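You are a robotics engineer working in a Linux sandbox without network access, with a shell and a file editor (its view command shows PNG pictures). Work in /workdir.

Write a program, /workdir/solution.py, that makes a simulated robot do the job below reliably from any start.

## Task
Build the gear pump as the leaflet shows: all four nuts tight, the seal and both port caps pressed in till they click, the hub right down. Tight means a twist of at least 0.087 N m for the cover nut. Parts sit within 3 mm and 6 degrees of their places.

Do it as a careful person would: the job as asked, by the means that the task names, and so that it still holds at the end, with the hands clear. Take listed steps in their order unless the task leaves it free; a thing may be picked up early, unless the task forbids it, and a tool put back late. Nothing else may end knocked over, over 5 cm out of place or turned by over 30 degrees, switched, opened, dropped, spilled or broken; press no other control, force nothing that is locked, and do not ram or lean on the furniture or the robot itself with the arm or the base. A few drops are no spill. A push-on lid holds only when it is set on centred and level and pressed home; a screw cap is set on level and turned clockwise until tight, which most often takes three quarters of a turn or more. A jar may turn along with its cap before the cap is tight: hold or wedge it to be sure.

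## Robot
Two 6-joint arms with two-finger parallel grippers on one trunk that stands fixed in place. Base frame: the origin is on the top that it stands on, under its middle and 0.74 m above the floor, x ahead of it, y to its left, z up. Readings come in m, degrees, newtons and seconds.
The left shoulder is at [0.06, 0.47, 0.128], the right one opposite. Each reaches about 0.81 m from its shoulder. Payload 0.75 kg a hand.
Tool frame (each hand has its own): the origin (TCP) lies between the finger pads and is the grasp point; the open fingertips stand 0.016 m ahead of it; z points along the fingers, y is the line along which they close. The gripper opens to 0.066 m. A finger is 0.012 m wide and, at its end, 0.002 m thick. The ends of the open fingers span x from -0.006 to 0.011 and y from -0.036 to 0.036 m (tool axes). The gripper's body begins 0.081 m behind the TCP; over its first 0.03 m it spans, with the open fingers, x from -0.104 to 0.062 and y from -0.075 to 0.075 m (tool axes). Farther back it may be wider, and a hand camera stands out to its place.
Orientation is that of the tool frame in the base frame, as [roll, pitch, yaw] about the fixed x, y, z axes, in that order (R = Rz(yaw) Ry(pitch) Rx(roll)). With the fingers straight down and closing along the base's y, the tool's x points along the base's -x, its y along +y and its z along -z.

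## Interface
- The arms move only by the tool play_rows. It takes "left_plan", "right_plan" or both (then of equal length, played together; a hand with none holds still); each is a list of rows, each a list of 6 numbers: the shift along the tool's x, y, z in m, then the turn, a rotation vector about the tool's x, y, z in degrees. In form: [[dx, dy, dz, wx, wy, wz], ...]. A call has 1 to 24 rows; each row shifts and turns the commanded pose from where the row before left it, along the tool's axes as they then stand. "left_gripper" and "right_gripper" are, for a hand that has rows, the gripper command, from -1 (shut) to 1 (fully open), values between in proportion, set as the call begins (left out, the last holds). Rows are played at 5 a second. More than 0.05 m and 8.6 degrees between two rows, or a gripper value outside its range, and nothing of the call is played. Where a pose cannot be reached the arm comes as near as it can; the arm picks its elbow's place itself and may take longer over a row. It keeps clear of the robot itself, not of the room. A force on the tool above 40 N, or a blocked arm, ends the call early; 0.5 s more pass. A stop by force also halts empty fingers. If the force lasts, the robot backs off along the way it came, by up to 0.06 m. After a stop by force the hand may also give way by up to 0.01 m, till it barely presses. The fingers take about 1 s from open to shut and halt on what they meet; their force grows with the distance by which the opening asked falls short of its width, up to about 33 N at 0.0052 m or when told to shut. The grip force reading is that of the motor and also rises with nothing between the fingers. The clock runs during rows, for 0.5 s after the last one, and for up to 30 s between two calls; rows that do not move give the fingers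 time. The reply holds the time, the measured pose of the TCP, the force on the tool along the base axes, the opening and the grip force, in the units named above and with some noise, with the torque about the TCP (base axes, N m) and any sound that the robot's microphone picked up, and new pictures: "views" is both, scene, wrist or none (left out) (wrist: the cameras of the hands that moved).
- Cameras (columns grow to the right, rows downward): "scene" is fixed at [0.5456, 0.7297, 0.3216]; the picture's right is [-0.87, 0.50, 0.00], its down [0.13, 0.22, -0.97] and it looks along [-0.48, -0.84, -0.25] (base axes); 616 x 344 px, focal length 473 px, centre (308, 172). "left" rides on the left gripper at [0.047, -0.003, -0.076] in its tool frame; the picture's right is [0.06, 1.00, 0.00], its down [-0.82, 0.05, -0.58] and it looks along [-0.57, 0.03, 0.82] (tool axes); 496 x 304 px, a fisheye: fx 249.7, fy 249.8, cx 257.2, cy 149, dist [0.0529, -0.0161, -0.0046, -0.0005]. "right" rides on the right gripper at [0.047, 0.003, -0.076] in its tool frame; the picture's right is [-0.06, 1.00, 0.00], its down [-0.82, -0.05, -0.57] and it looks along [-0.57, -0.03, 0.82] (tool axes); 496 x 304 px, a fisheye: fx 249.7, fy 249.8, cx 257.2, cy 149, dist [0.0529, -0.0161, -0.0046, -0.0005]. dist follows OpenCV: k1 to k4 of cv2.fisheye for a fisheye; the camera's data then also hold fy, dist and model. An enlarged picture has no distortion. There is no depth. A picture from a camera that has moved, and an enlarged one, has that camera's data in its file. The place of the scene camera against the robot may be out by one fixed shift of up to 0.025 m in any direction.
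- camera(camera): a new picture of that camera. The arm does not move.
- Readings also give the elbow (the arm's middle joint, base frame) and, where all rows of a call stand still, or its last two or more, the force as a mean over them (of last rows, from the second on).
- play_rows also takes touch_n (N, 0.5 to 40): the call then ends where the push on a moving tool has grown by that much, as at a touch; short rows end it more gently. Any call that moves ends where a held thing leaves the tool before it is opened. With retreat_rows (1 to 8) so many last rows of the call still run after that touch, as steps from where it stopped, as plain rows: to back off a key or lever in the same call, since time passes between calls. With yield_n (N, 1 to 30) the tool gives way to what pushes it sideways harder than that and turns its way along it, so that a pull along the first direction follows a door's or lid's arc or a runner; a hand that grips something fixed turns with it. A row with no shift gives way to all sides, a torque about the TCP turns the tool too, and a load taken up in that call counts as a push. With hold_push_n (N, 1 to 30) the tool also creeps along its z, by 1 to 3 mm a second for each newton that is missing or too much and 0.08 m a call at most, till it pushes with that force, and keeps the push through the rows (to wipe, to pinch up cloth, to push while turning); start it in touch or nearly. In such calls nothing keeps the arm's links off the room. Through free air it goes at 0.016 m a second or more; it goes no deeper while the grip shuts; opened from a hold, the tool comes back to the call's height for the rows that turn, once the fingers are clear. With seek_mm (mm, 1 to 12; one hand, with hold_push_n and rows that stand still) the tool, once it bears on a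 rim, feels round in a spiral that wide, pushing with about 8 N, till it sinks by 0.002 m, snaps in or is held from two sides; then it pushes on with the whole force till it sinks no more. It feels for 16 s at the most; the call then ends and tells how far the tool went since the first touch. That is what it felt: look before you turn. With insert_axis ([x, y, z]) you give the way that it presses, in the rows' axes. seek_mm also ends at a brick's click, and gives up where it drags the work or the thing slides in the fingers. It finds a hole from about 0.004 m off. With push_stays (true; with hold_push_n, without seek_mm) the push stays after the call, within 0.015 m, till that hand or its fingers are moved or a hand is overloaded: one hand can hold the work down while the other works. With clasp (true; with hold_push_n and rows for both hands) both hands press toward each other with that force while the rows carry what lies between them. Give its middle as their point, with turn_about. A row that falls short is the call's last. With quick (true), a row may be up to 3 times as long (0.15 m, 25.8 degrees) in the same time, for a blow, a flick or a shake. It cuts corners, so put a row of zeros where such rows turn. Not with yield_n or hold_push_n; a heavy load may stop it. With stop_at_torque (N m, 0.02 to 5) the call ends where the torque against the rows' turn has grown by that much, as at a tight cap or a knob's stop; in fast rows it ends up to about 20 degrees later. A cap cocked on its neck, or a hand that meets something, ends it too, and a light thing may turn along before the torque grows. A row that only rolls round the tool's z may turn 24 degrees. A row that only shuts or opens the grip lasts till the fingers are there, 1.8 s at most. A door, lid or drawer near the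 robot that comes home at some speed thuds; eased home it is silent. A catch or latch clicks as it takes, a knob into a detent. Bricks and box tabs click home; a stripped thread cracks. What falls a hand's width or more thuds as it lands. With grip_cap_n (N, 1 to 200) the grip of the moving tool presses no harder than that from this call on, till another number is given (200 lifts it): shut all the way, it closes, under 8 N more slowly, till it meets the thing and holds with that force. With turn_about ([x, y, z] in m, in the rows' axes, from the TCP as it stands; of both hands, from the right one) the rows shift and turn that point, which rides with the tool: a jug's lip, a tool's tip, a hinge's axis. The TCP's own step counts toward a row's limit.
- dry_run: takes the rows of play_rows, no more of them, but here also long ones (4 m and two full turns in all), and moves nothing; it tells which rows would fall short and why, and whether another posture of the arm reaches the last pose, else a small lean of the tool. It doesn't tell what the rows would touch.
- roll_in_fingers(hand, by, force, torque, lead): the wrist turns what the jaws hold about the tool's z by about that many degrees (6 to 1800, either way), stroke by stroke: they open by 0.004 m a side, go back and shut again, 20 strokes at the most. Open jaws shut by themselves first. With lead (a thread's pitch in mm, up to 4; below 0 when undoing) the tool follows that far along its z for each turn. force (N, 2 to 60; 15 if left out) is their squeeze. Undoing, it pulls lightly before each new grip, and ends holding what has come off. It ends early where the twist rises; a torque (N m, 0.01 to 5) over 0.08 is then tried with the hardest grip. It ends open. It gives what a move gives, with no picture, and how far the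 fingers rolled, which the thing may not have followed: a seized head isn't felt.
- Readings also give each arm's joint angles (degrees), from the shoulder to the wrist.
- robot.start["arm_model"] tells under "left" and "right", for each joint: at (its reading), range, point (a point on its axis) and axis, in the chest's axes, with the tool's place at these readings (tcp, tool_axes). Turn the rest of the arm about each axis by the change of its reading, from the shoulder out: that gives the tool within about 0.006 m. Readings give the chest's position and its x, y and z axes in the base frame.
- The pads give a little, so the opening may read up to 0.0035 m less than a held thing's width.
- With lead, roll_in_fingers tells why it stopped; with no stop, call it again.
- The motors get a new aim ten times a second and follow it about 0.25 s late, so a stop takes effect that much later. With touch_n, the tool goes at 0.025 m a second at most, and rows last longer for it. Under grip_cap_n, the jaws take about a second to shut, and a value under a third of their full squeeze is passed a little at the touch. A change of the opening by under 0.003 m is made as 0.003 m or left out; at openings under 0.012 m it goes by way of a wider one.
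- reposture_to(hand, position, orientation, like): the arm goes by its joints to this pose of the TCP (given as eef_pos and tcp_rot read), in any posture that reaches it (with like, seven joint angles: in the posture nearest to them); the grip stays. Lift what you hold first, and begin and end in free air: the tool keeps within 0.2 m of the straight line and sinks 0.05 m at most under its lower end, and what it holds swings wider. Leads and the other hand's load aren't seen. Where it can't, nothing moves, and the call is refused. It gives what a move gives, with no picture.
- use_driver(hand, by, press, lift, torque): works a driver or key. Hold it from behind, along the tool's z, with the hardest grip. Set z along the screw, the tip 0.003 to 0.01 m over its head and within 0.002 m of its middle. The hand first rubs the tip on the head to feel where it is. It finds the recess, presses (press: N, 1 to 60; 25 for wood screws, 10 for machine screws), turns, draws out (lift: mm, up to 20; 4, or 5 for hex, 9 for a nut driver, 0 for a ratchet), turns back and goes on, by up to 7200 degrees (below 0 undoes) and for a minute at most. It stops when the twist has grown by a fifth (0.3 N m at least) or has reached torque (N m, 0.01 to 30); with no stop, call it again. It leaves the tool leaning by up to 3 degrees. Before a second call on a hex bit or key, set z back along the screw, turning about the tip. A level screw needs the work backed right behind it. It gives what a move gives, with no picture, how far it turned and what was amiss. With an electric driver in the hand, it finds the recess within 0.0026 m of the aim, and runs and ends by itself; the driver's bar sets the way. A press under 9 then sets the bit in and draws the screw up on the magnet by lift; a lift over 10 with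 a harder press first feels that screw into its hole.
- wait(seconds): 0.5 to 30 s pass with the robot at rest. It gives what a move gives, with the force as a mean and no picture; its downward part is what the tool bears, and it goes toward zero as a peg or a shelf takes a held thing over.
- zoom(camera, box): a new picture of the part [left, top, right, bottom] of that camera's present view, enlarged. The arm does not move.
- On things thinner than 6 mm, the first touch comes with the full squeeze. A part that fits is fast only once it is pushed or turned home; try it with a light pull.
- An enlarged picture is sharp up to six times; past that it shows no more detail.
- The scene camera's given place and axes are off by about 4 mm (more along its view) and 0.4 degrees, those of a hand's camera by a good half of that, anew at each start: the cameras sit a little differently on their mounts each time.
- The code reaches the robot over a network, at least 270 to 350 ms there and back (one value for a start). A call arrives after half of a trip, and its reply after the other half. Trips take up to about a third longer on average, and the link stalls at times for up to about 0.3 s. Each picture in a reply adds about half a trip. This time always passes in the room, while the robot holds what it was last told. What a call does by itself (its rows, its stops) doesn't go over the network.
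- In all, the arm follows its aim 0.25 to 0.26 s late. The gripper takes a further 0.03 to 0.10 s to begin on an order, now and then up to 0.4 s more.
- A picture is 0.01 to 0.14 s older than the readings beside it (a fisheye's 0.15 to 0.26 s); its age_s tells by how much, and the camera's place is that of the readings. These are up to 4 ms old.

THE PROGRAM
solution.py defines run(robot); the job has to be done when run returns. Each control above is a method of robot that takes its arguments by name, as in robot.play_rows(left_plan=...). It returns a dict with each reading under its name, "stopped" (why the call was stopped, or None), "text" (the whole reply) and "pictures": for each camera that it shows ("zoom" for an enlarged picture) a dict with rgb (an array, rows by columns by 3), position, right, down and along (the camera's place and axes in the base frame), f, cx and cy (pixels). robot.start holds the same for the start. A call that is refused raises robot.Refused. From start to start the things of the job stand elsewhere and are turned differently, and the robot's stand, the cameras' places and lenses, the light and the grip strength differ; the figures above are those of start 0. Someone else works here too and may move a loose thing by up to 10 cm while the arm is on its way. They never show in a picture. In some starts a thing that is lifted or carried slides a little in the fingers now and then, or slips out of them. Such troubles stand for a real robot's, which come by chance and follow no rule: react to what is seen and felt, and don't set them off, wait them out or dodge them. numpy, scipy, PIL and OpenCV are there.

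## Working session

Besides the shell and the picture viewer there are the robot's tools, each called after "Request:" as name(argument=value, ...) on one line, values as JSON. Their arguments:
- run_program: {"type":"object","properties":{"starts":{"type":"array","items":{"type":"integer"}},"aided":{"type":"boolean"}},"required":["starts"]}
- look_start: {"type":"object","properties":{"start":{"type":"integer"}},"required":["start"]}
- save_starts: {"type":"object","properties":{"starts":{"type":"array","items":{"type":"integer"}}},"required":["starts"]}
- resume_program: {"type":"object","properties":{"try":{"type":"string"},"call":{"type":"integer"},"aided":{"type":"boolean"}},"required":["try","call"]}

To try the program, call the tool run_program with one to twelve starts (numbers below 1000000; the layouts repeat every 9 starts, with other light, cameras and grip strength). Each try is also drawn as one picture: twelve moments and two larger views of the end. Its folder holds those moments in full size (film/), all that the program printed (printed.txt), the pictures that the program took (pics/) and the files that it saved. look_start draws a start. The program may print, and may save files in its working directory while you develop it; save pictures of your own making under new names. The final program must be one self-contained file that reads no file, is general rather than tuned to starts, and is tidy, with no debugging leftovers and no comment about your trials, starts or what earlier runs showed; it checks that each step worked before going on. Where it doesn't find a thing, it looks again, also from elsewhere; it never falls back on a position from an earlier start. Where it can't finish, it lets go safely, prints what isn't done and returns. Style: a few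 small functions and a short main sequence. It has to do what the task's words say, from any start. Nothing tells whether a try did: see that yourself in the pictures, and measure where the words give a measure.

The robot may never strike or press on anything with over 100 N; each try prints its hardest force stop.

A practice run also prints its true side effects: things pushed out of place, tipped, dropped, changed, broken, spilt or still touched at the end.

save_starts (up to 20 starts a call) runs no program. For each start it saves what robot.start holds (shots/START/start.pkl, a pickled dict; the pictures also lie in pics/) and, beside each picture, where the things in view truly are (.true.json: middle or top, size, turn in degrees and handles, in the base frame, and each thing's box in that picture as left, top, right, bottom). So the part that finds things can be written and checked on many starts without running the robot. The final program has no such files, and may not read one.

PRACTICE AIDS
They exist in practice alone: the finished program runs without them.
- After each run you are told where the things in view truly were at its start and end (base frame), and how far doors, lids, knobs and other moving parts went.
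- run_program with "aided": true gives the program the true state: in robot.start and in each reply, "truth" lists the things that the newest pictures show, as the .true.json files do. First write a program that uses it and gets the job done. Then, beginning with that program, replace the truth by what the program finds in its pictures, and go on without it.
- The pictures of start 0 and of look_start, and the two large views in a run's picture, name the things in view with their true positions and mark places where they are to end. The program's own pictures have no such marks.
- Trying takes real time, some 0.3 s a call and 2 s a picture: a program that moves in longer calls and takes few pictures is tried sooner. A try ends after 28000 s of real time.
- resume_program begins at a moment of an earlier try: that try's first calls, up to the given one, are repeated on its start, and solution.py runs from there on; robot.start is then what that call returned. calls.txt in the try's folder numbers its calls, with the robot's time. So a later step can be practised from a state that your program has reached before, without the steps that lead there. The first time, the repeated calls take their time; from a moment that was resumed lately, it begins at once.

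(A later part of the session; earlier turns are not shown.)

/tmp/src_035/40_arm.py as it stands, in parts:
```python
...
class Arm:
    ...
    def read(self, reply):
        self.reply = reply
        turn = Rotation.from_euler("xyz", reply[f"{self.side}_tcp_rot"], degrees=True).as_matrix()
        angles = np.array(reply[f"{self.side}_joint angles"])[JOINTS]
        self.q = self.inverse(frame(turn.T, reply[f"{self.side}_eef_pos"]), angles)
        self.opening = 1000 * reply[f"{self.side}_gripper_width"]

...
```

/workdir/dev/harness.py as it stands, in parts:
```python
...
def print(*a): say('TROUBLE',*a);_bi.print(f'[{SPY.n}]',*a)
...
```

```bash
cd /workdir; for s in 622 623; do echo == $s; n=$(grep -n "^DROP" runs/039_start$s/trace.txt | tail -1 | cut -d: -f1); grep -E "^(DROP|TRUE)" runs/039_start$s/trace.txt | cut -c1-250; sed -n "$n,\$p" runs/039_start$s/trace.txt | cut -c1-150 | sed -n 1,70p | grep -v "sup 0.[0-5]" ; done; grep -h " ARR " runs/034_start*/trace.txt | sed 's/.*F \[//; s/\].*//' | tr -d , | awk '{if($3>m)m=$3; if($3>7)c++; n++} END{print m,c,n}'
```

```text
== 622
DROP at [ 11. 130.  99.]
TRUE []
DROP at [ 11. 130.  99.]
   # 228 play_rows heard: thud
TRUE []
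TROUBLE dropped; trying again
  232 t554.2 l mv [115.  138.4 137.2] err [-0.1  1.4 -3.1] [ 0.   0.1 -0.1] F [0.0, -0.7, -3.4] w 36.6 
  233 t557.5 l mv [124.7  57.7 115. ] err [ 1.5  3.3 -3.1] [0.5 0.1 0.1] F [1.0, 2.2, 0.8] w 65.4 
  234 look f1192
  235 t562.1 l mv [117.6  54.7 115. ] err [2.8 0.2 0.3] [-0.1  0.1  0.2] F [0.1, -0.1, 2.2] w 65.4 
  236 look f1193
CHECK washer least 0.55 None
  237 t566.7 l mv [140.  191.3 220. ] err [-0.2 -0.1 -0.7] [-0.4 -0.2  0.2] F [0.7, -4.7, 2.0] w 65.4 
  238 look f1049
    search@238 WASHER [117.8 120.6   8.7   0. ] d [ 0.2 -0.1 -0.   0.  -0.   0. ] sup 0.98
    search@238 WASHER [118.2 123.2  15.2   0. ] d [ 0.2 -0.2 -0.1  0.  -0.   0. ] sup 0.98
    search@238 WASHER [117.2 117.   -0.6  -0. ] d [ 0.2 -0.1  0.1 -0.   0.  -0. ] sup 0.98
    search@238 WASHER [118.3 123.7  16.6   0. ] d [-0.2 -0.4 -0.1  0.  -0.   0. ] sup 0.98
    search@238 WASHER [117.7 120.1   7.3   0. ] d [-0.2 -0.3 -0.  -0.  -0.   0. ] sup 0.98
    search@238 WASHER [117.2 117.   -0.6  -0. ] d [-0.2 -0.3  0.1 -0.   0.  -0. ] sup 0.98
    search@238 WASHER [117.3 117.5   0.7  -0. ] d [ 0.1  0.1  0.1 -0.   0.  -0. ] sup 0.98
    search@238 WASHER [118.2 123.2  15.2   0. ] d [ 0.1  0.  -0.1  0.  -0.   0. ] sup 0.98
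    search@238 WASHER [117.7 120.1   7.3   0. ] d [ 0.1  0.1 -0.  -0.  -0.   0. ] sup 0.98
  SPOT WASHER [117. 141.] [[118.0, 121.0, 9.0], [117.0, 118.0, 1.0], [118.0, 124.0, 17.0]] cpu 0.63
  239 reach True 7 [118. 118.   6.] q [ 81.  12. 116.  -3.  51.  -8.]
  GRIP washer (90, 0, 0) clear 9.0 cpu 0.06
  240 t571.9 l mv [117.8 117.6  36.5] err [ 2.2  1.8 -0.7] [-0.1 -0.1  0.2] F [-0.3, -1.0, 2.6] w 65.4 
  241 look f940
    search@241 WASHER [116.9 122.    8.5   0. ] d [-0.9  1.4 -0.2  0.  -0.   0. ] sup 0.79
    search@241 WASHER [116.5 118.2  -0.6  -0. ] d [-1.3  1.3  0.1  0.   0.  -0. ] sup 0.89
  242 reach True 7 [117. 115.  -2.] q [ 79.   7. 128.   2.  31. -14.]
  GRIP washer (90, 14, 0) clear 9.0 cpu 0.18
  243 t575.6 l mv [116.5 115.3  19.9] err [1.8 1.6 0.2] [-0.1 -0.1  0. ] F [0.6, -5.7, -1.5] w 28.5 
  245 t581.1 l ARR [116.5 115.3   5.9] err [ 0.2 -0.2  0.5] [ 0.  0. -0.] F [1.1, -0.4, 2.1] w 28.5 
  246 look f1262
    search@246 WASHER [116.6 118.8   0.4  -0. ] d [ 0.1  0.5  1.1 -0.2 -0.  -0. ] sup 0.89
  247 t583.5 l mv [116.6 115.9   0.5] err [-0.1 -0.   2. ] [-0.1  0.   0. ] F [0.2, 0.9, 11.1] w 28.5 
  248 grip 0.0 -> w 15.8 f 32.7 [116.5 114.1   2.7]
  249 t587.8 l mv [116.6 115.9  25.5] err [-2.2  2.3 -1.4] [ 0.2  0.3 -0.2] F [0.5, -0.2, -4.3] w 15.8 
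  PICK washer True
  250 reach True 8 [125.  43.  80.] q [ 80.   9. 106.   1.  50. -12.]
  251 t592.0 l mv [124.6  42.9 109.6] err [-0.5  0.7 -1.2] [-0.1  0.1 -0.2] F [0.3, 0.2, 2.1] w 15.8 
== 623
DROP at [ -9.  72. 109.]
TRUE [('thick washer', (-8.0, 81.0, 2.0), 0), ('thick washer', (18.0, 38.0, 79.0), 0)]
DROP at [ 14.  -2. 124.]
TRUE [('thick washer', (-19.0, 37.0, 79.0), 0), ('thick washer', (-18.0, -37.0, 79.0), 0), ('thick washer', (17.0, 37.0, 79.0), 0), ('thick washer', (19.0, 1.0, 79.0), 0)]
DROP at [ 14.  -2. 124.]
TRUE [('thick washer', (-19.0, 37.0, 79.0), 0), ('thick washer', (-18.0, -37.0, 79.0), 0), ('thick washer', (17.0, 37.0, 79.0), 0), ('thick washer', (
TROUBLE dropped; trying again
  478 t1077.0 l mv [135.6  10.6 161.6] err [-0.1  0.5  4. ] [ 0.3  0.  -0. ] F [-0.5, 6.4, -3.1] w 36.5 
  479 t1079.3 l mv [140.1  -8.8 115. ] err [-0.   0.2  1.1] [ 0.6 -0.1  0.1] F [1.5, -1.1, 2.5] w 65.5 
  480 look f1221
  481 t1083.5 l mv [133.  -11.8 115. ] err [-1.7 -1.2 -0.1] [ 0.3 -0.   0.2] F [0.2, -0.9, 2.3] w 65.5 
  482 look f1212
CHECK washer least 0.55 None
  483 t1087.5 l mv [140.   65.6 220. ] err [-1.  -1.   1.2] [ 0.3 -0.   0.2] F [0.5, -6.8, 1.4] w 65.5 
  484 look f1061
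    search@484 WASHER [140.2  18.   78.   -0. ] d [ 0.  -0.2  0.1 -0.  -0.  -0. ] sup 0.96
    search@484 WASHER [102.1  53.5  78.   -0. ] d [-0.2 -0.1  0.1 -0.   0.  -0. ] sup 0.82
    search@484 WASHER [138.1  53.9  78.   -0. ] d [-0.4  0.4  0.1 -0.  -0.  -0. ] sup 0.79
    search@484 WASHER [105.6  30.8  77.9   0. ] d [-0.  -0.3  0.  -0.   0.   0. ] sup 0.71
    search@484 WASHER [133.3   9.7  15.9   0. ] d [ 0.  -1.2 -0.   0.   0.   0. ] sup 0.62
    search@484 WASHER [133.4   7.3   7.9   0. ] d [ 0.3 -0.9 -0.1  0.  -0.   0. ] sup 0.65
    search@484 WASHER [133.4   4.6  -0.1   0. ] d [ 0.3 -0.8  0.  -0.  -0.   0. ] sup 0.67
    search@484 WASHER [133.4   7.3   7.9   0. ] d [ 0.2 -0.7 -0.1  0.  -0.   0. ] sup 0.65
    search@484 WASHER [133.1  11.2  15.9  -0. ] d [-0.3  0.5  0.  -0.  -0.  -0. ] sup 0.7
    search@484 WASHER [133.4   4.6  -0.1   0. ] d [ 0.2 -0.6  0.  -0.  -0.   0. ] sup 0.67
    search@484 WASHER [133.4   4.6  -0.1   0. ] d [ 0.1 -0.5  0.  -0.  -0.   0. ] sup 0.67
    search@484 WASHER [133.4  10.3  15.9   0. ] d [-0.1 -0.2 -0.1  0.  -0.   0. ] sup 0.65
    search@484 WASHER [133.4   7.3   7.9   0. ] d [ 0.  -0.5 -0.1  0.  -0.   0. ] sup 0.65
    search@484 WASHER [99.4  7.7 15.9  0. ] d [ 1.5  0.2 -0.   0.   0.   0. ] sup 0.67
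    search@484 WASHER [98.5  4.9  7.9  0. ] d [ 1.6  0.1 -0.   0.   0.   0. ] sup 0.66
    search@484 WASHER [97.3  1.9 -0.1  0. ] d [ 1.5 -0.1 -0.   0.   0.   0. ] sup 0.66
    search@484 WASHER [98.4  4.8  7.9  0. ] d [ 1.3  0.2 -0.   0.   0.   0. ] sup 0.66
    search@484 WASHER [96.9 12.  15.9 -0. ] d [-1.2  4.5  0.  -0.  -0.  -0. ] sup 0.67
    search@484 WASHER [97.3  1.9 -0.1 -0. ] d [ 1.3  0.1  0.  -0.   0.  -0. ] sup 0.66
    search@484 WASHER [97.3  1.9 -0.1  0. ] d [ 0.2  0.2 -0.   0.   0.   0. ] sup 0.66
    search@484 WASHER [99.5  7.8 15.9  0. ] d [ 0.3  0.4 -0.   0.   0.   0. ] sup 0.67
    search@484 WASHER [98.3  4.8  7.9  0. ] d [ 0.2  0.2 -0.   0.   0.   0. ] sup 0.66
    search@484 WASHER [96.9 12.  15.9 -0. ] d [-0.6 -0.6  0.  -0.  -0.  -0. ] sup 0.67
    search@484 WASHER [98.5  4.9  7.9  0. ] d [ 2.1 -5.  -0.   0.   0.   0. ] sup 0.66
    search@484 WASHER [97.4  2.  -0.1 -0. ] d [ 2.1 -5.2  0.  -0.   0.  -0. ] sup 0.66
  SPOT WASHER [136.  16.] [] cpu 0.6
  485 t1090.5 l mv [140.  90. 220.] err [-1.1 -0.7  0.8] [0.3 0.  0.2] F [1.4, -6.5, 2.7] w 65.5 
  486 look f1058
    search@486 WASHER [140.1  18.4  78.   -0. ] d [-0.1 -0.2  0.1 -0.  -0.  -0. ] sup 0.93
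    search@486 WASHER [138.   54.4  78.   -0. ] d [-0.   0.   0.1 -0.  -0.  -0. ] sup 0.87
    search@486 WASHER [102.   53.9  78.   -0. ] d [ 0.1  0.3  0.1 -0.   0.  -0. ] sup 0.84
    search@486 WASHER [105.7  31.8  77.9   0. ] d [ 0.1 -0.1 -0.   0.   0.   0. ] sup 0.75
    search@486 WASHER [99.1  2.3 15.9 -0. ] d [ 0.1 -0.1  0.  -0.   0.  -0. ] sup 0.7
    search@486 WASHER [98.6 -1.4  7.9  0. ] d [ 0.6 -0.3 -0.   0.   0.   0. ] sup 0.7
    search@486 WASHER [97.6 -5.1 -0.1  0. ] d [ 0.6 -0.3 -0.   0.   0.   0. ] sup 0.69
    search@486 WASHER [98.5 -1.5  7.9  0. ] d [ 0.3 -0.2 -0.   0.   0.   0. ] sup 0.71
    search@486 WASHER [99.1  2.3 15.9 -0. ] d [-0.2  0.   0.  -0.   0.  -0. ] sup 0.7
    search@486 WASHER [97.6 -5.1 -0.1  0. ] d [ 0.4 -0.2 -0.   0.   0.   0. ] sup 0.69
    search@486 WASHER [97.6 -5.1 -0.1  0. ] d [ 0.2 -0.1 -0.   0.   0.   0. ] sup 0.69
    search@486 WASHER [99.1  2.3 15.9 -0. ] d [-0.4  0.1  0.  -0.   0.  -0. ] sup 0.7
    search@486 WASHER [98.5 -1.5  7.9  0. ] d [ 0.1 -0.1 -0.   0.   0.   0. ] sup 0.71
    search@486 WASHER [133.4   0.7   7.9   0. ] d [-0.  -1.1 -0.1  0.  -0.   0. ] sup 0.6
    search@486 WASHER [133.3  -2.8  -0.1   0. ] d [-0.1 -1.1  0.  -0.  -0.   0. ] sup 0.62
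    search@486 WASHER [132.6  32.9  77.9   0. ] d [-0.5 -1.1 -0.   0.   0.   0. ] sup 0.61
    search@486 WASHER [133.4   0.7   7.9   0. ] d [ 0.3 -1.3 -0.1  0.  -0.   0. ] sup 0.6
    search@486 WASHER [133.3  -2.8  -0.1   0. ] d [ 0.3 -1.3  0.  -0.  -0.   0. ] sup 0.62
    search@486 WASHER [133.3  -2.8  -0.1   0. ] d [ 0.1 -1.   0.  -0.  -0.   0. ] sup 0.62
    search@486 WASHER [133.4   0.7   7.9   0. ] d [ 0.1 -1.1 -0.   0.  -0.   0. ] sup 0.6
    search@486 WASHER [98.5 -1.5  7.9  0. ] d [ 2.4 -4.8 -0.   0.   0.   0. ] sup 0.71
    search@486 WASHER [99.1  2.3 15.9 -0. ] d [ 1.8 -4.4  0.  -0.   0.  -0. ] sup 0.7
    search@486 WASHER [97.6 -5.1 -0.1  0. ] d [ 2.5 -4.9 -0.   0.   0.   0. ] sup 0.69
  SPOT WASHER [110  40] [] cpu 0.58
  487 t1094.0 l mv [230.  90. 220.] err [-1.1  0.8  0.8] [0.7 0.3 0.2] F [-3.0, 6.8, -4.0] w 65.5 
4.2  687
```

```bash
cd /workdir; n=$(grep -n "^DROP" runs/039_start622/trace.txt | tail -1 | cut -d: -f1); sed -n "$n,\$p" runs/039_start622/trace.txt | grep -vE "search@|fit@" | cut -c1-170 | sed -n 22,125p; grep -h " ARR " runs/034_start*/trace.txt | sed 's/.*F \[//; s/\].*//' | tr -d , | awk 'BEGIN{m=0}{if($3+0>m)m=$3+0; if($3+0>7)c++; n++} END{print m,c,n}'
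```

```text
  246 look f1262
  247 t583.5 l mv [116.6 115.9   0.5] err [-0.1 -0.   2. ] [-0.1  0.   0. ] F [0.2, 0.9, 11.1] w 28.5 
  248 grip 0.0 -> w 15.8 f 32.7 [116.5 114.1   2.7]
  249 t587.8 l mv [116.6 115.9  25.5] err [-2.2  2.3 -1.4] [ 0.2  0.3 -0.2] F [0.5, -0.2, -4.3] w 15.8 
  PICK washer True
  250 reach True 8 [125.  43.  80.] q [ 80.   9. 106.   1.  50. -12.]
  251 t592.0 l mv [124.6  42.9 109.6] err [-0.5  0.7 -1.2] [-0.1  0.1 -0.2] F [0.3, 0.2, 2.1] w 15.8 
  252 look f1001
  HAND [-0.  -0.   0.1] [-0.4 -0.  -1.7]
  255 t601.8 l ARR [124.6  43.   97.8] err [0.4 0.3 0.2] [ 0.1  0.1 -0.3] F [0.1, -0.1, 1.9] w 15.8 
  256 t605.0 l mv [124.6  43.   87.3] err [ 0.6 -2.6  6.2] [-0.8 -0.1 -0.1] F [0.4, 0.1, 8.8] w 15.8 
  LOWER False 15.65
  257 t607.3 l mv [124.6  43.  101.8] err [-0.2 -0.2 -1.1] [-0.1 -0.  -0.1] F [0.2, 0.0, -3.9] w 15.8 
  258 look f1001
  HAND [ 0.  10.1 -0.3] [ 0.2 -0.1 -2.7]
  259 t611.7 l ARR [124.6  43.1  98. ] err [0.2 0.1 1.2] [ 0.  -0.1  0. ] F [1.9, 0.0, 3.0] w 15.8 
  260 t614.9 l mv [124.6  43.1  87.5] err [-0.4 -0.2  5.8] [-0.4 -0.3 -0.3] F [-0.1, 2.2, 10.2] w 15.8 
  LOWER False 15.28
  261 t617.2 l mv [124.6  43.1 102. ] err [-1.5  1.2  0.4] [-0.2  0.  -0.4] F [-0.3, 0.0, -4.9] w 15.8 
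  262 look f1001
  HAND [ 0.  19.7 -0.1] [ 1.  -0.1 -4. ]
  266 t630.7 l ARR [124.6  39.9  98.3] err [ 0.   0.2 -0.9] [0.  0.1 0.2] F [-0.9, 0.0, 1.3] w 15.8 
  267 t633.9 l mv [124.6  39.9  87.8] err [-0.1 -3.   6.5] [-1.2 -0.1  0.1] F [0.1, 0.0, 8.1] w 15.8 
  LOWER False 16.04
  268 t636.1 l mv [124.6  39.9 102.3] err [-2.9  1.4 -1.9] [ 0.   0.4 -0.5] F [0.9, 0.2, -4.1] w 15.8 
  269 look f1001
  HAND [ 0.1 18.6 -0.5] [ 1.  -0.2 -2. ]
  271 t643.0 l ARR [124.7  41.9  99.8] err [-0.6  0.3  0.1] [ 0.1 -0.  -0. ] F [1.4, -0.6, 2.4] w 15.8 
  272 t646.2 l mv [124.7  41.9  89.3] err [-0.8 -2.9  5.1] [-0.8 -0.1  0.1] F [0.7, -0.2, 8.1] w 15.8 
  LOWER False 14.55
  273 t648.5 l mv [124.7  41.9 103.8] err [-3.   0.7 -1.4] [-0.2  0.2 -0.3] F [-0.2, 1.0, -4.2] w 15.8 
  274 look f1001
  HAND [ 0.1 18.8 -0.4] [ 1.1 -0.2 -2.1]
  277 t658.1 l ARR [124.7  41.9  99.8] err [ 0.1 -0.7  0.4] [ 0.1 -0.1 -0.3] F [1.6, 0.1, 3.6] w 15.8 
  278 t661.4 l mv [124.7  41.9  89.3] err [ 0.1 -3.6  5. ] [-0.9 -0.1 -0.2] F [0.0, 0.8, 7.4] w 15.8 
  LOWER False 14.53
  279 t663.6 l mv [124.7  41.9 103.8] err [-0.9  0.1 -1. ] [-0.1  0.2  0. ] F [0.3, 0.0, -3.7] w 15.8 
  280 look f1001
  HAND [ 0.1 18.7 -0.5] [ 1.1 -0.2 -2. ]
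  281 t667.2 l ARR [123.7  42.   99.8] err [-0.2 -0.5 -0.1] [-0.2  0.2 -0.1] F [1.5, -1.1, 2.1] w 15.8 
  282 t670.5 l mv [123.7  42.   89.3] err [ 0.1 -3.1  4.9] [-1.1  0.  -0.2] F [0.5, -1.5, 6.6] w 15.8 
  LOWER False 14.44
  283 t672.7 l mv [123.7  42.  103.8] err [-0.8  0.1 -1.8] [-0.1  0.1  0.2] F [1.3, -0.3, -4.1] w 15.8 
  284 look f1001
  HAND [ 0.1 18.8 -0.8] [ 1.1 -0.2 -2. ]
  285 t676.5 l ARR [125.7  41.9  99.9] err [ 0.1 -0.3 -0.6] [-0.   0.2  0.1] F [1.7, -0.4, 2.7] w 15.8 
  286 t679.7 l mv [125.7  41.9  89.4] err [-0.3 -2.8  5.1] [-0.9  0.1  0.2] F [0.4, 0.4, 6.6] w 15.8 
  LOWER False 14.63
  287 t682.1 l mv [125.7  41.9 103.9] err [-1.4 -0.1 -2.2] [ 0.1  0.2 -0.1] F [0.4, 0.4, -4.5] w 15.8 
  288 look f1001
  HAND [ 0.1 18.7 -0.3] [ 1.1 -0.2 -2.1]
  289 t685.8 l ARR [123.8  42.9  99.8] err [ 0.4 -0.1 -0.3] [ 0. -0. -0.] F [1.4, -0.8, 2.6] w 15.8 
  290 t689.1 l mv [123.8  42.9  89.3] err [ 0.3 -0.8  4.1] [-0.5 -0.2 -0.1] F [-0.2, 2.2, 8.6] w 15.8 
  LOWER False 13.62
  291 t691.3 l mv [123.8  42.9 103.8] err [-1.3  1.  -0.7] [ 0.   0.2 -0.2] F [1.0, -0.4, -4.4] w 15.8 
  292 look f1001
  HAND [ 0.  -0.6 -0.3] [0.1 0.  0.1]
  295 t703.3 l ARR [125.5  41.8  99.6] err [0.2 0.  1.6] [ 0.1  0.  -0.4] F [0.2, -1.5, 1.8] w 15.8 
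  296 t706.6 l mv [125.5  41.8  89.1] err [-0.9 -0.4  2.4] [ 0.  -0.1 -0.3] F [0.3, -0.3, 4.9] w 15.8 
  297 t708.7 l mv [125.5  41.8  89.1] err [-1.6 -0.7  1.1] [-0.3 -0.  -0.3] F [0.5, -2.1, 15.4] w 15.8 {'push': np.float64(10.6485558533703)}
  298 t710.1 l mv [125.5  41.8  89.1] err [-1.6 -0.8  0.9] [-0.3  0.1 -0.2] F [-0.7, 1.7, 3.5] w 15.8 
  299 t711.9 l mv [125.5  41.8  85.6] err [-1.5 -0.9  4.4] [-0.3  0.1 -0.2] F [0.2, 0.7, 7.6] w 15.8 
  300 t713.8 l mv [125.5  41.8  85.6] err [-1.7 -1.5  4.2] [-0.6  0.1 -0.2] F [-0.8, -1.5, 14.3] w 15.8 {'push': np.float64(8.627983013771681)}
  301 t715.2 l mv [125.5  41.8  85.6] err [-1.6 -1.5  3.9] [-0.6 -0.  -0.1] F [0.4, -3.4, 8.1] w 15.8 
  LOWER False 9.95
  302 t717.9 l mv [125.5  41.8 103.6] err [-2.  1. -2.] [ 0.5  0.2 -0.5] F [-0.6, -0.7, -2.7] w 15.8 
  303 look f1001
  HAND [-0.  -0.9  0.5] [-0.2  0.2 -1.3]
  304 t721.8 l ARR [125.4  43.7  98.2] err [0.4 0.  0.4] [-0.   0.2 -0.2] F [1.0, -0.6, 2.1] w 15.8 
  305 t725.0 l mv [125.4  43.7  87.7] err [-1.  -1.7  2.1] [-0.4  0.1 -0.2] F [0.2, -2.8, 4.3] w 15.8 
  306 t727.0 l mv [125.4  43.7  87.7] err [-1.2 -1.5  1.8] [-0.4  0.1 -0.2] F [0.9, -1.6, 12.7] w 15.8 {'push': np.float64(10.909834333497258)}
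  307 t728.5 l mv [125.4  43.7  87.7] err [-1.1 -1.6  1.8] [-0.4  0.1 -0.3] F [-0.6, 0.6, 4.6] w 15.8 
  308 t730.3 l mv [125.4  43.7  84.2] err [-1.2 -1.7  5.4] [-0.4  0.1 -0.3] F [0.8, 0.5, 9.1] w 15.8 
  309 t732.1 l mv [125.4  43.7  84.2] err [-1.1 -1.6  5.3] [-0.7  0.  -0.3] F [-1.0, 0.3, 13.3] w 15.8 {'push': np.float64(7.60698182003799)}
  310 t733.6 l mv [125.4  43.7  84.2] err [-1.1 -1.6  5.3] [-0.7  0.  -0.3] F [0.7, -0.5, 10.3] w 15.8 
  LOWER False 11.27
  311 t736.3 l mv [125.4  43.7 102.2] err [-2.   1.9 -1.3] [ 0.4  0.3 -0.5] F [0.2, 0.9, -3.9] w 15.8 
  312 look f1001
  HAND [ 0.   0.1 -0.3] [-0.3 -0.1 -3.2]
  314 t743.7 l ARR [123.6  41.5  96.4] err [ 0.5 -0.3  0.6] [-0.   0.1 -0. ] F [0.9, -0.9, 2.7] w 15.8 
  315 t746.9 l mv [123.6  41.5  85.9] err [-0.5 -2.   3.6] [-0.7 -0.  -0.1] F [1.4, -0.9, 6.2] w 15.8 
  LOWER False 13.07
  316 t749.1 l mv [123.6  41.5 100.4] err [-1.8  0.9 -1.7] [-0.   0.3 -0.1] F [0.0, 0.0, -3.0] w 15.8 
  317 look f1001
  HAND [-0.   0.5  0.5] [ 0.1  0.2 -1.9]
  319 t756.0 l ARR [124.5  44.4  97.8] err [-0.2 -0.4  0.1] [ 0.2 -0.1 -0.3] F [0.0, -0.3, 2.4] w 15.8 
  320 t759.3 l mv [124.5  44.4  87.3] err [-0.4 -1.4  2.2] [-0.1 -0.2 -0.3] F [-0.2, -2.6, 5.2] w 15.8 
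  321 t761.4 l mv [124.5  44.4  87.3] err [-0.4 -1.4  1.9] [-0.3 -0.2 -0.5] F [1.1, -2.5, 13.1] w 15.8 {'push': np.float64(10.821921084357648)}
  322 t762.9 l mv [124.5  44.4  87.3] err [-0.3 -1.4  2. ] [-0.3 -0.2 -0.6] F [0.7, -0.2, 6.9] w 15.8 
  323 t764.8 l mv [124.5  44.4  83.8] err [-0.4 -1.5  5.5] [-0.4 -0.2 -0.6] F [0.7, 1.6, 10.5] w 15.8 
  324 t766.7 l mv [124.5  44.4  83.8] err [-0.4 -1.5  5.4] [-0.6 -0.3 -0.6] F [1.7, -1.3, 15.2] w 15.8 {'push': np.float64(7.508223974558112)}
  325 t768.1 l mv [124.5  44.4  83.8] err [-0.4 -1.4  5.5] [-0.6 -0.2 -0.5] F [-0.1, 0.0, 8.4] w 15.8 
  LOWER False 11.48
  326 t770.8 l mv [124.5  44.4 101.8] err [-1.4  0.  -1.6] [ 0.   0.1 -0.3] F [0.5, 0.1, -3.8] w 15.8 
  327 look f1001
  HAND [ 0.   0.3 -0.5] [-0.  0. -2.]
  328 t774.8 l ARR [124.4  40.5  97.6] err [ 0.4 -0.4  0.4] [-0.  -0.1 -0.2] F [0.5, -0.1, 2.5] w 15.8 
  329 t778.0 l mv [124.4  40.5  87.1] err [-0.3 -1.5  2. ] [-0.3 -0.1 -0.1] F [-0.2, -0.4, 4.3] w 15.8 
  330 t780.1 l mv [124.4  40.5  87.1] err [-0.9 -1.3 -2.1] [ 0.1  0.1 -0.2] F [1.2, -5.8, 8.0] w 15.8 {'push': np.float64(10.997990138046157)}
  331 t781.5 l mv [124.4  40.5  87.1] err [-0.9 -1.5 -2.1] [ 0.1  0.1 -0.2] F [1.2, -4.1, 4.3] w 15.8 
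  332 t783.3 l mv [124.4  40.5  83.6] err [-0.7 -1.8  1.3] [-0.1  0.  -0.1] F [1.3, -2.7, 7.0] w 15.8 
  LOWER True 7.31
  333 grip 24.7 -> w 24.8 f 0.1 [122.5  40.1  83.3]
  334 t787.0 l mv [124.4  40.5 115.8] err [-2.1  0.7 -1.6] [ 0.2  0.2 -0.3] F [0.2, -0.2, -3.8] w 24.8 
4.2  687
```

```bash
cd /workdir; sed -n "514,1300p" runs/039_start625/trace.txt | grep -vE "search@|fit@|reach|look f" | cut -c1-150 | sed -n 1,95p
```

```text
  PICK washer True
   # 231 play_rows stopped in row 16 (left hand): the held thing left the tool; the commanded pose is now the measured one
TROUBLE the left arm had to stop: the washer slipped out; trying again
  233 grip 18.0 -> w 18.1 f 0.0 [139.3  55.3 106.5]
  234 t568.3 l mv [139.3  53.7 116.4] err [-0.5  3.7 -1.5] [ 0.5  0.1 -0.3] F [-0.5, -0.2, -3.9] w 18.1 
  235 t570.5 l mv [139.   66.2 115. ] err [-0.5  2.1  0.1] [ 0.4 -0.1 -0.7] F [0.4, -3.5, 3.2] w 65.9 
  237 t575.1 l mv [131.9  63.2 115. ] err [0.2 1.8 1.6] [ 0.3 -0.1 -0.2] F [0.8, -0.6, 3.3] w 65.9 
CHECK washer least 0.55 None
  239 t579.2 l mv [140.  109.2 220. ] err [ 0.4  4.6 -1.6] [ 0.7  0.  -0.2] F [-0.3, 0.1, -2.8] w 65.9 
  SPOT WASHER [139.  59.] [[206.0, 61.0, 7.0], [207.0, 58.0, -1.0], [204.0, 64.0, 15.0]] cpu 0.62
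  GRIP washer (90, 0, 0) clear 9.0 cpu 0.06
  242 t584.1 l mv [205.6  58.1 112.3] err [1.  1.2 1.5] [ 0.2  0.1 -0.5] F [0.1, -0.8, 2.9] w 65.9 
  GRIP washer (105, 0, 0) clear 7.04 cpu 0.18
  245 t587.8 l mv [208.   57.  104.1] err [ 0.1  2.5 -0.1] [ 0.4  0.1 -0.6] F [-0.3, -0.6, 2.5] w 28.9 
  248 t599.1 l ARR [208.   57.   12.9] err [ 1.  -0.5  1.6] [-0.1 -0.1 -0.1] F [0.5, -0.8, 2.9] w 28.9 
  250 t601.8 l mv [207.   58.8   4.3] err [-0.2 -0.2  0.2] [ 0.1 -0.1  0. ] F [1.2, -0.5, 1.7] w 28.9 
  251 grip 0.0 -> w 0.0 f 25.9 [206.3  58.7   4.4]
  252 grip 28.7 -> w 28.9 f 0.1 [206.4  59.7   3.3]
  253 t606.7 l mv [207.   58.8  14.6] err [-1.1  1.3 -1.4] [ 0.4 -0.   0.4] F [0.0, 0.0, -4.2] w 28.9 
  PICK washer False
  GRIP washer (90, 0, 0) clear 9.0 cpu 0.05
  255 t610.8 l mv [207.3  55.5 112.3] err [-2.  -0.8  0.6] [-0.  -0.  -0.5] F [-0.2, -1.0, 3.7] w 65.9 
  GRIP washer (105, 0, 0) clear 5.77 cpu 0.18
  258 t614.1 l mv [208.1  55.8 104.6] err [-2.4 -0.8  0.9] [ 0.1 -0.1 -0.2] F [0.2, -0.9, 3.3] w 28.9 
  260 t622.2 l ARR [208.1  55.7   5.5] err [ 0.9 -0.5  0.8] [ 0.1 -0.   0.2] F [1.0, -1.0, 2.8] w 28.9 
  262 t624.6 l mv [208.3  55.9  -0.2] err [-1.  -0.5  1.2] [0.1 0.  0.2] F [0.9, -1.1, 4.3] w 28.9 
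  263 grip 0.0 -> w 15.9 f 32.5 [206.8  54.9   0.3]
  265 t635.5 l mv [208.3  55.9 103.9] err [-1.7  1.7 -3.2] [0.4 0.1 0.3] F [0.0, 0.7, -4.0] w 15.9 
  PICK washer True
  267 t638.8 l mv [139.1  52.6 107.3] err [-0.3  1.6 -0.1] [ 0.1 -0.1 -0.3] F [0.8, -0.6, 3.0] w 15.9 
  HAND [ 0.  -1.5 -0.1] [ 0.3 -0.1 -0.3]
  274 t660.6 l ARR [139.2  52.3  97. ] err [-0.6 -2.1  1.9] [-0.7 -0.2 -0.2] F [0.6, 0.5, 2.1] w 15.9 
  275 t664.0 l mv [139.2  52.3  86.5] err [-0.8 -0.2  4.4] [-0.2 -0.   0. ] F [0.5, -1.0, 9.4] w 15.9 
  LOWER False 13.94
  276 t666.3 l mv [139.2  52.3 101. ] err [-1.1  0.5 -2. ] [-0.   0.   0.1] F [0.6, -0.3, -4.8] w 15.9 
  HAND [ 0.  -2.1 -0. ] [-0.1 -0.1  0.5]
   # 280 play_rows stopped in row 12 (left hand): the held thing left the tool; the commanded pose is now the measured one
TROUBLE the left arm had to stop: the washer slipped out; trying again
  282 grip 18.0 -> w 18.1 f 0.0 [138.3  54.3 100. ]
  283 t681.6 l mv [137.8  54.1 114.7] err [ 0.8  1.1 -3.1] [ 0.5 -0.1 -0.2] F [0.2, -0.2, -3.0] w 18.1 
  284 t683.9 l mv [139.   66.2 115. ] err [ 0.8 -0.9 -5.4] [ 0.6 -0.1 -0.5] F [-0.5, -4.7, 1.7] w 65.9 
  286 t688.3 l mv [131.9  63.2 115. ] err [-0.1 -0.4 -2.1] [ 0.2 -0.1 -0.3] F [-0.2, -2.1, 2.4] w 65.9 
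CHECK washer least 0.55 None
  288 t692.6 l mv [140.  108.9 220. ] err [ 0.4 -1.  -2.7] [ 0.4  0.  -0.1] F [-1.2, 0.3, -3.5] w 65.9 
  SPOT WASHER [138.  59.] [[177.0, 91.0, 7.0], [178.0, 89.0, -1.0], [176.0, 93.0, 15.0]] cpu 0.61
  GRIP washer (90, 0, 0) clear 9.0 cpu 0.06
  291 t697.1 l mv [177.2  88.  112.3] err [-0.7 -0.4 -0.3] [ 0.3 -0.1 -0.6] F [0.3, -0.8, 3.6] w 65.9 
  GRIP washer (75, 14, 0) clear 5.59 cpu 0.18
  294 t701.2 l mv [177.4  88.3 104.8] err [ 0.5 -0.1  0.4] [ 0.2 -0.6 -0.6] F [0.8, -6.6, -0.6] w 28.9 
  297 t711.9 l ARR [177.4  88.3  13.5] err [ 0.5  0.4 -0.3] [ 0.2 -0.1 -0.2] F [0.9, -0.4, 2.5] w 28.9 
  PICK washer False
  GRIP washer (90, 0, 0) clear 9.0 cpu 0.06
  300 t716.9 l mv [178.3  86.4 112.3] err [-0.1  1.5 -0.4] [ 0.3  0.1 -0.1] F [-0.1, 1.6, 1.4] w 65.9 
  GRIP washer (75, 14, 0) clear 3.16 cpu 0.18
  303 t721.0 l mv [177.8  86.5 105.3] err [0.1 2.  0.9] [ 0.3 -0.3 -0.4] F [1.1, -6.7, 1.3] w 28.9 
  304 t725.7 l ARR [177.8  86.4   6.2] err [-0.7 -0.1 -0.3] [ 0.  -0.  -0.5] F [1.2, -1.1, 2.4] w 28.9 
  306 t728.2 l mv [177.9  87.2   0.6] err [-1.  -0.9  1.8] [ 0.2 -0.2 -0.8] F [0.8, 2.3, 11.3] w 28.9 
  307 grip 0.0 -> w 15.5 f 33.3 [174.2  85.2   2.8]
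  309 t738.8 l mv [177.9  87.2 104.2] err [-1.5  1.1 -1.5] [ 0.3 -0.3  0. ] F [-0.1, 0.1, -3.7] w 15.5 
  PICK washer True
  311 t742.6 l mv [139.   50.4 109.4] err [-0.7 -0.4  0. ] [ 0.   0.  -0.5] F [0.8, -0.6, 2.4] w 15.5 
  HAND [-0.  -0.2 -0.2] [-0.5 -0.1 -1. ]
  315 t752.4 l ARR [139.1  50.6  98.3] err [ 0.8 -0.2 -0.2] [ 0.1 -0.1 -0.2] F [1.3, -0.9, 2.9] w 15.5 
  316 t755.7 l mv [139.1  50.6  87.8] err [ 0.8 -1.8  6. ] [-0.6 -0.2  0.2] F [1.5, 2.3, 10.6] w 15.5 
  LOWER False 15.48
  317 t758.0 l mv [139.1  50.6 102.3] err [-0.6  1.3 -0.9] [0.4 0.2 0.4] F [-0.1, 0.4, -5.0] w 15.5 
  HAND [ 0.   5.6 -0.6] [-0.3 -0.1 -1.3]
  319 t762.3 l ARR [139.   51.4  98.6] err [ 0.5 -0.1  0.1] [ 0.3 -0.2 -0.2] F [0.4, -0.4, 1.9] w 15.5 
  320 t765.6 l mv [139.   51.4  88.1] err [-0.4 -0.9  4. ] [-0.1 -0.3 -0.4] F [1.2, 0.8, 10.6] w 15.5 
  LOWER False 13.47
  321 t767.8 l mv [139.   51.4 102.6] err [-1.3  1.8 -0.7] [0.2 0.2 0.2] F [1.3, 0.2, -4.2] w 15.5 
  HAND [-0.   0.6 -0.6] [-0.1 -0.3 -0.4]
  323 t772.0 l ARR [139.2  49.4  99.1] err [ 0.6 -0.3 -0.2] [ 0.3 -0.1  0. ] F [1.1, -1.0, 2.0] w 15.5 
  324 t775.3 l mv [139.2  49.4  88.6] err [-0.4 -0.2  3.5] [ 0.   0.  -0.3] F [0.8, 1.5, 9.6] w 15.5 
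  LOWER False 13.0
  325 t777.6 l mv [139.2  49.4 103.1] err [-0.8  2.  -2.9] [0.4 0.1 0.3] F [0.5, 0.7, -3.6] w 15.5 
  HAND [ 0.3 17.9 -1.7] [ 1.4 -0.4 -2.5]
  327 t782.6 l ARR [139.2  48.8  99.8] err [-0.2 -0.4  0.7] [-0.  -0.1 -0.2] F [1.0, -1.1, 2.4] w 15.5 
  328 t785.9 l mv [139.2  48.8  89.3] err [ 0.3 -4.   5.2] [-0.8 -0.4 -0.3] F [0.2, -0.2, 8.9] w 15.5 
  LOWER False 14.66
  329 t788.1 l mv [139.2  48.8 103.8] err [-1.3  0.7 -0.7] [0.2 0.2 0.1] F [0.2, 0.3, -4.4] w 15.5 
  HAND [ 0.2 16.8 -1.5] [ 1.1 -0.3 -1.8]
  333 t798.3 l ARR [139.1  49.4 100. ] err [-0.4  0.4 -0.5] [ 0.2 -0.2 -0.1] F [1.9, 0.2, 2.3] w 15.5 
  334 t801.6 l mv [139.1  49.4  89.5] err [-0.7 -1.9  5.2] [-0.6 -0.3 -0.4] F [-0.1, 0.2, 7.4] w 15.5 
  LOWER False 14.72
  335 t803.9 l mv [139.1  49.4 104. ] err [-2.3  1.7 -0.6] [0.1 0.1 0.2] F [0.5, 0.0, -4.5] w 15.5 
  HAND [-0.   0.4 -0.2] [-0.2 -0.1 -0.1]
  338 t811.8 l ARR [138.1  50.6  99.3] err [-0.6  0.2 -0.2] [-0.1 -0.1  0.2] F [0.7, -1.1, 2.3] w 15.5 
  339 t815.4 l mv [138.1  50.6  88.8] err [-0.8 -1.   3.9] [-0.6 -0.3 -0. ] F [0.7, 0.1, 5.8] w 15.5 
  LOWER False 13.44
  340 t817.6 l mv [138.1  50.6 103.3] err [-1.9  2.8 -1.8] [ 0.2 -0.1  0. ] F [0.6, 1.4, -3.7] w 15.5 
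  HAND [ 0.2 17.7 -1.5] [ 1.4 -0.4 -2.3]
  342 t822.6 l ARR [140.1  48.8  99.8] err [-0.4  0.1  0.8] [ 0.  -0.1  0.1] F [0.4, -1.0, 2.6] w 15.5 
  343 t825.9 l mv [140.1  48.8  89.3] err [-0.8 -2.6  5.1] [-1.  -0.7 -0.2] F [0.3, -0.9, 7.7] w 15.5 
  LOWER False 14.62
```

```bash
cd /workdir; python3 - <<'E'
import glob,re,collections
S=collections.defaultdict(list);H=collections.defaultdict(list);G=collections.Counter()
for f in sorted(glob.glob('runs/03[1-9]_start*/trace.txt')):
    L=open(f).read().split('\n');hops=0
    for i,l in enumerate(L):
        if l.startswith('CHECK'):
            name=l[6:].split(' least')[0];sup=[float(x.split()[-1]) for x in L[max(i-1,0):i] if 'sup' in x]
            if sup: S[name,'None' in l].append(sup[0])
            if name=='washer' and sup and sup[0]<0.6 and 'None' not in l: print(f,i,sup,l)
            if '034' in f: H[name].append(hops)
            hops=0
        if 'LOWER False' in l: hops+=1
        if l.startswith('  GRIP washer') and '034' in f: G[l.split('clear')[0]]+=1
for k,v in sorted(S.items()): print(k,len(v),sorted(v)[:8],'...',sorted(v)[-5:])
for k,v in H.items(): print(k,collections.Counter(v))
print(G)
E
sed -n "/  334 t787/,\$p" runs/039_start622/trace.txt | head -12 | cut -c1-160
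```

```text
('blue cap', False) 12 [0.62, 0.68, 0.68, 0.68, 0.69, 0.7, 0.7, 0.7] ... [0.7, 0.7, 0.7, 0.71, 0.72]
('dowel', False) 34 [0.7, 0.7, 0.71, 0.72, 0.72, 0.72, 0.72, 0.73] ... [0.83, 0.83, 0.84, 0.87, 0.88]
('dowel', True) 53 [0.12, 0.12, 0.13, 0.13, 0.13, 0.13, 0.14, 0.14] ... [0.21, 0.23, 0.23, 0.24, 0.26]
('drive gear', False) 39 [0.54, 0.56, 0.57, 0.59, 0.64, 0.64, 0.65, 0.7] ... [0.8, 0.8, 0.81, 0.81, 0.82]
('drive gear', True) 20 [0.07, 0.07, 0.07, 0.07, 0.08, 0.08, 0.08, 0.09] ... [0.1, 0.1, 0.11, 0.11, 0.14]
('front cover', False) 18 [0.8, 0.81, 0.82, 0.83, 0.83, 0.83, 0.84, 0.84] ... [0.87, 0.87, 0.87, 0.87, 0.89]
('front cover', True) 15 [0.05, 0.05, 0.06, 0.06, 0.07, 0.07, 0.07, 0.07] ... [0.07, 0.07, 0.08, 0.09, 0.09]
('gear case', False) 39 [0.82, 0.83, 0.84, 0.84, 0.85, 0.85, 0.86, 0.86] ... [0.9, 0.91, 0.91, 0.93, 0.93]
('gear case', True) 2 [0.19, 0.24] ... [0.19, 0.24]
('hub', False) 12 [0.78, 0.8, 0.8, 0.8, 0.83, 0.83, 0.83, 0.83] ... [0.83, 0.85, 0.85, 0.85, 0.87]
('idler gear', False) 20 [0.74, 0.77, 0.79, 0.79, 0.8, 0.8, 0.8, 0.81] ... [0.85, 0.86, 0.86, 0.88, 0.89]
('idler gear', True) 35 [0.05, 0.05, 0.06, 0.06, 0.06, 0.06, 0.06, 0.06] ... [0.09, 0.09, 0.09, 0.1, 0.1]
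('nut', False) 48 [0.83, 0.83, 0.83, 0.83, 0.83, 0.84, 0.85, 0.85] ... [0.9, 0.9, 0.9, 0.91, 0.92]
('red cap', False) 12 [0.71, 0.72, 0.74, 0.75, 0.75, 0.76, 0.76, 0.78] ... [0.78, 0.78, 0.78, 0.79, 0.8]
('seal', False) 12 [0.8, 0.81, 0.81, 0.81, 0.82, 0.83, 0.83, 0.84] ... [0.84, 0.85, 0.86, 0.86, 0.87]
('washer', False) 67 [0.69, 0.8, 0.81, 0.81, 0.82, 0.82, 0.82, 0.83] ... [0.91, 0.91, 0.92, 0.92, 0.93]
('washer', True) 23 [0.24, 0.25, 0.25, 0.27, 0.27, 0.27, 0.28, 0.28] ... [0.37, 0.37, 0.37, 0.37, 0.41]
('wear plate', False) 74 [0.77, 0.79, 0.79, 0.8, 0.8, 0.8, 0.81, 0.81] ... [0.91, 0.91, 0.91, 0.91, 0.92]
('wear plate', True) 32 [0.53, 0.58, 0.59, 0.61, 0.62, 0.63, 0.63, 0.63] ... [0.82, 0.83, 0.83, 0.84, 0.84]
dowel Counter({0: 20, 1: 4})
wear plate Counter({0: 24})
gear case Counter({0: 9, 1: 3})
drive gear Counter({0: 12})
idler gear Counter({0: 13, 1: 1})
front cover Counter({0: 12})
washer Counter({0: 40, 1: 9})
nut Counter({0: 39, 1: 9})
red cap Counter({0: 12})
blue cap Counter({0: 12})
seal Counter({0: 12})
hub Counter({0: 10, 1: 2})
Counter({'  GRIP washer (90, 0) ': 97, '  GRIP washer (45, 0) ': 1})
  334 t787.0 l mv [124.4  40.5 115.8] err [-2.1  0.7 -1.6] [ 0.2  0.2 -0.3] F [0.2, -0.2, -3.8] w 24.8 
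  335 t789.6 l mv [124.7  57.7 115. ] err [-0.4  0.3 -0.2] [-0.1  0.2 -0.4] F [1.1, -1.1, 2.8] w 66.0 
  336 look f1197
    search@336 WASHER [124.7  47.1  85.6  -1.3] d [ 0.  -0.6  0.3  0.  -0.   0. ] sup 0.27
  337 t794.1 l mv [117.6  54.7 115. ] err [-0.3 -1.1  0.4] [-0.   0.1 -0.1] F [0.5, -0.4, 1.1] w 66.0 
  338 look f1196
    search@338 WASHER [123.9  48.7  77.1  -1.3] d [-0.8  1.  -8.1 -0.   0.  -0. ] sup 0.27
CHECK washer least 0.35 None
  339 t798.3 l mv [140.  168.8 220. ] err [ 0.8 -2.5 -0.3] [-0.3 -0.1 -0.1] F [0.5, -6.5, 1.8] w 66.0 
  340 look f1033
    search@340 WASHER [131.8 167.7  -0.7  -0. ] d [-0.1  0.   0.  -0.   0.  -0. ] sup 0.56
    search@340 WASHER [132.3 170.   16.7  -0. ] d [ 0.1 -0.3  0.  -0.   0.  -0. ] sup 0.55
```

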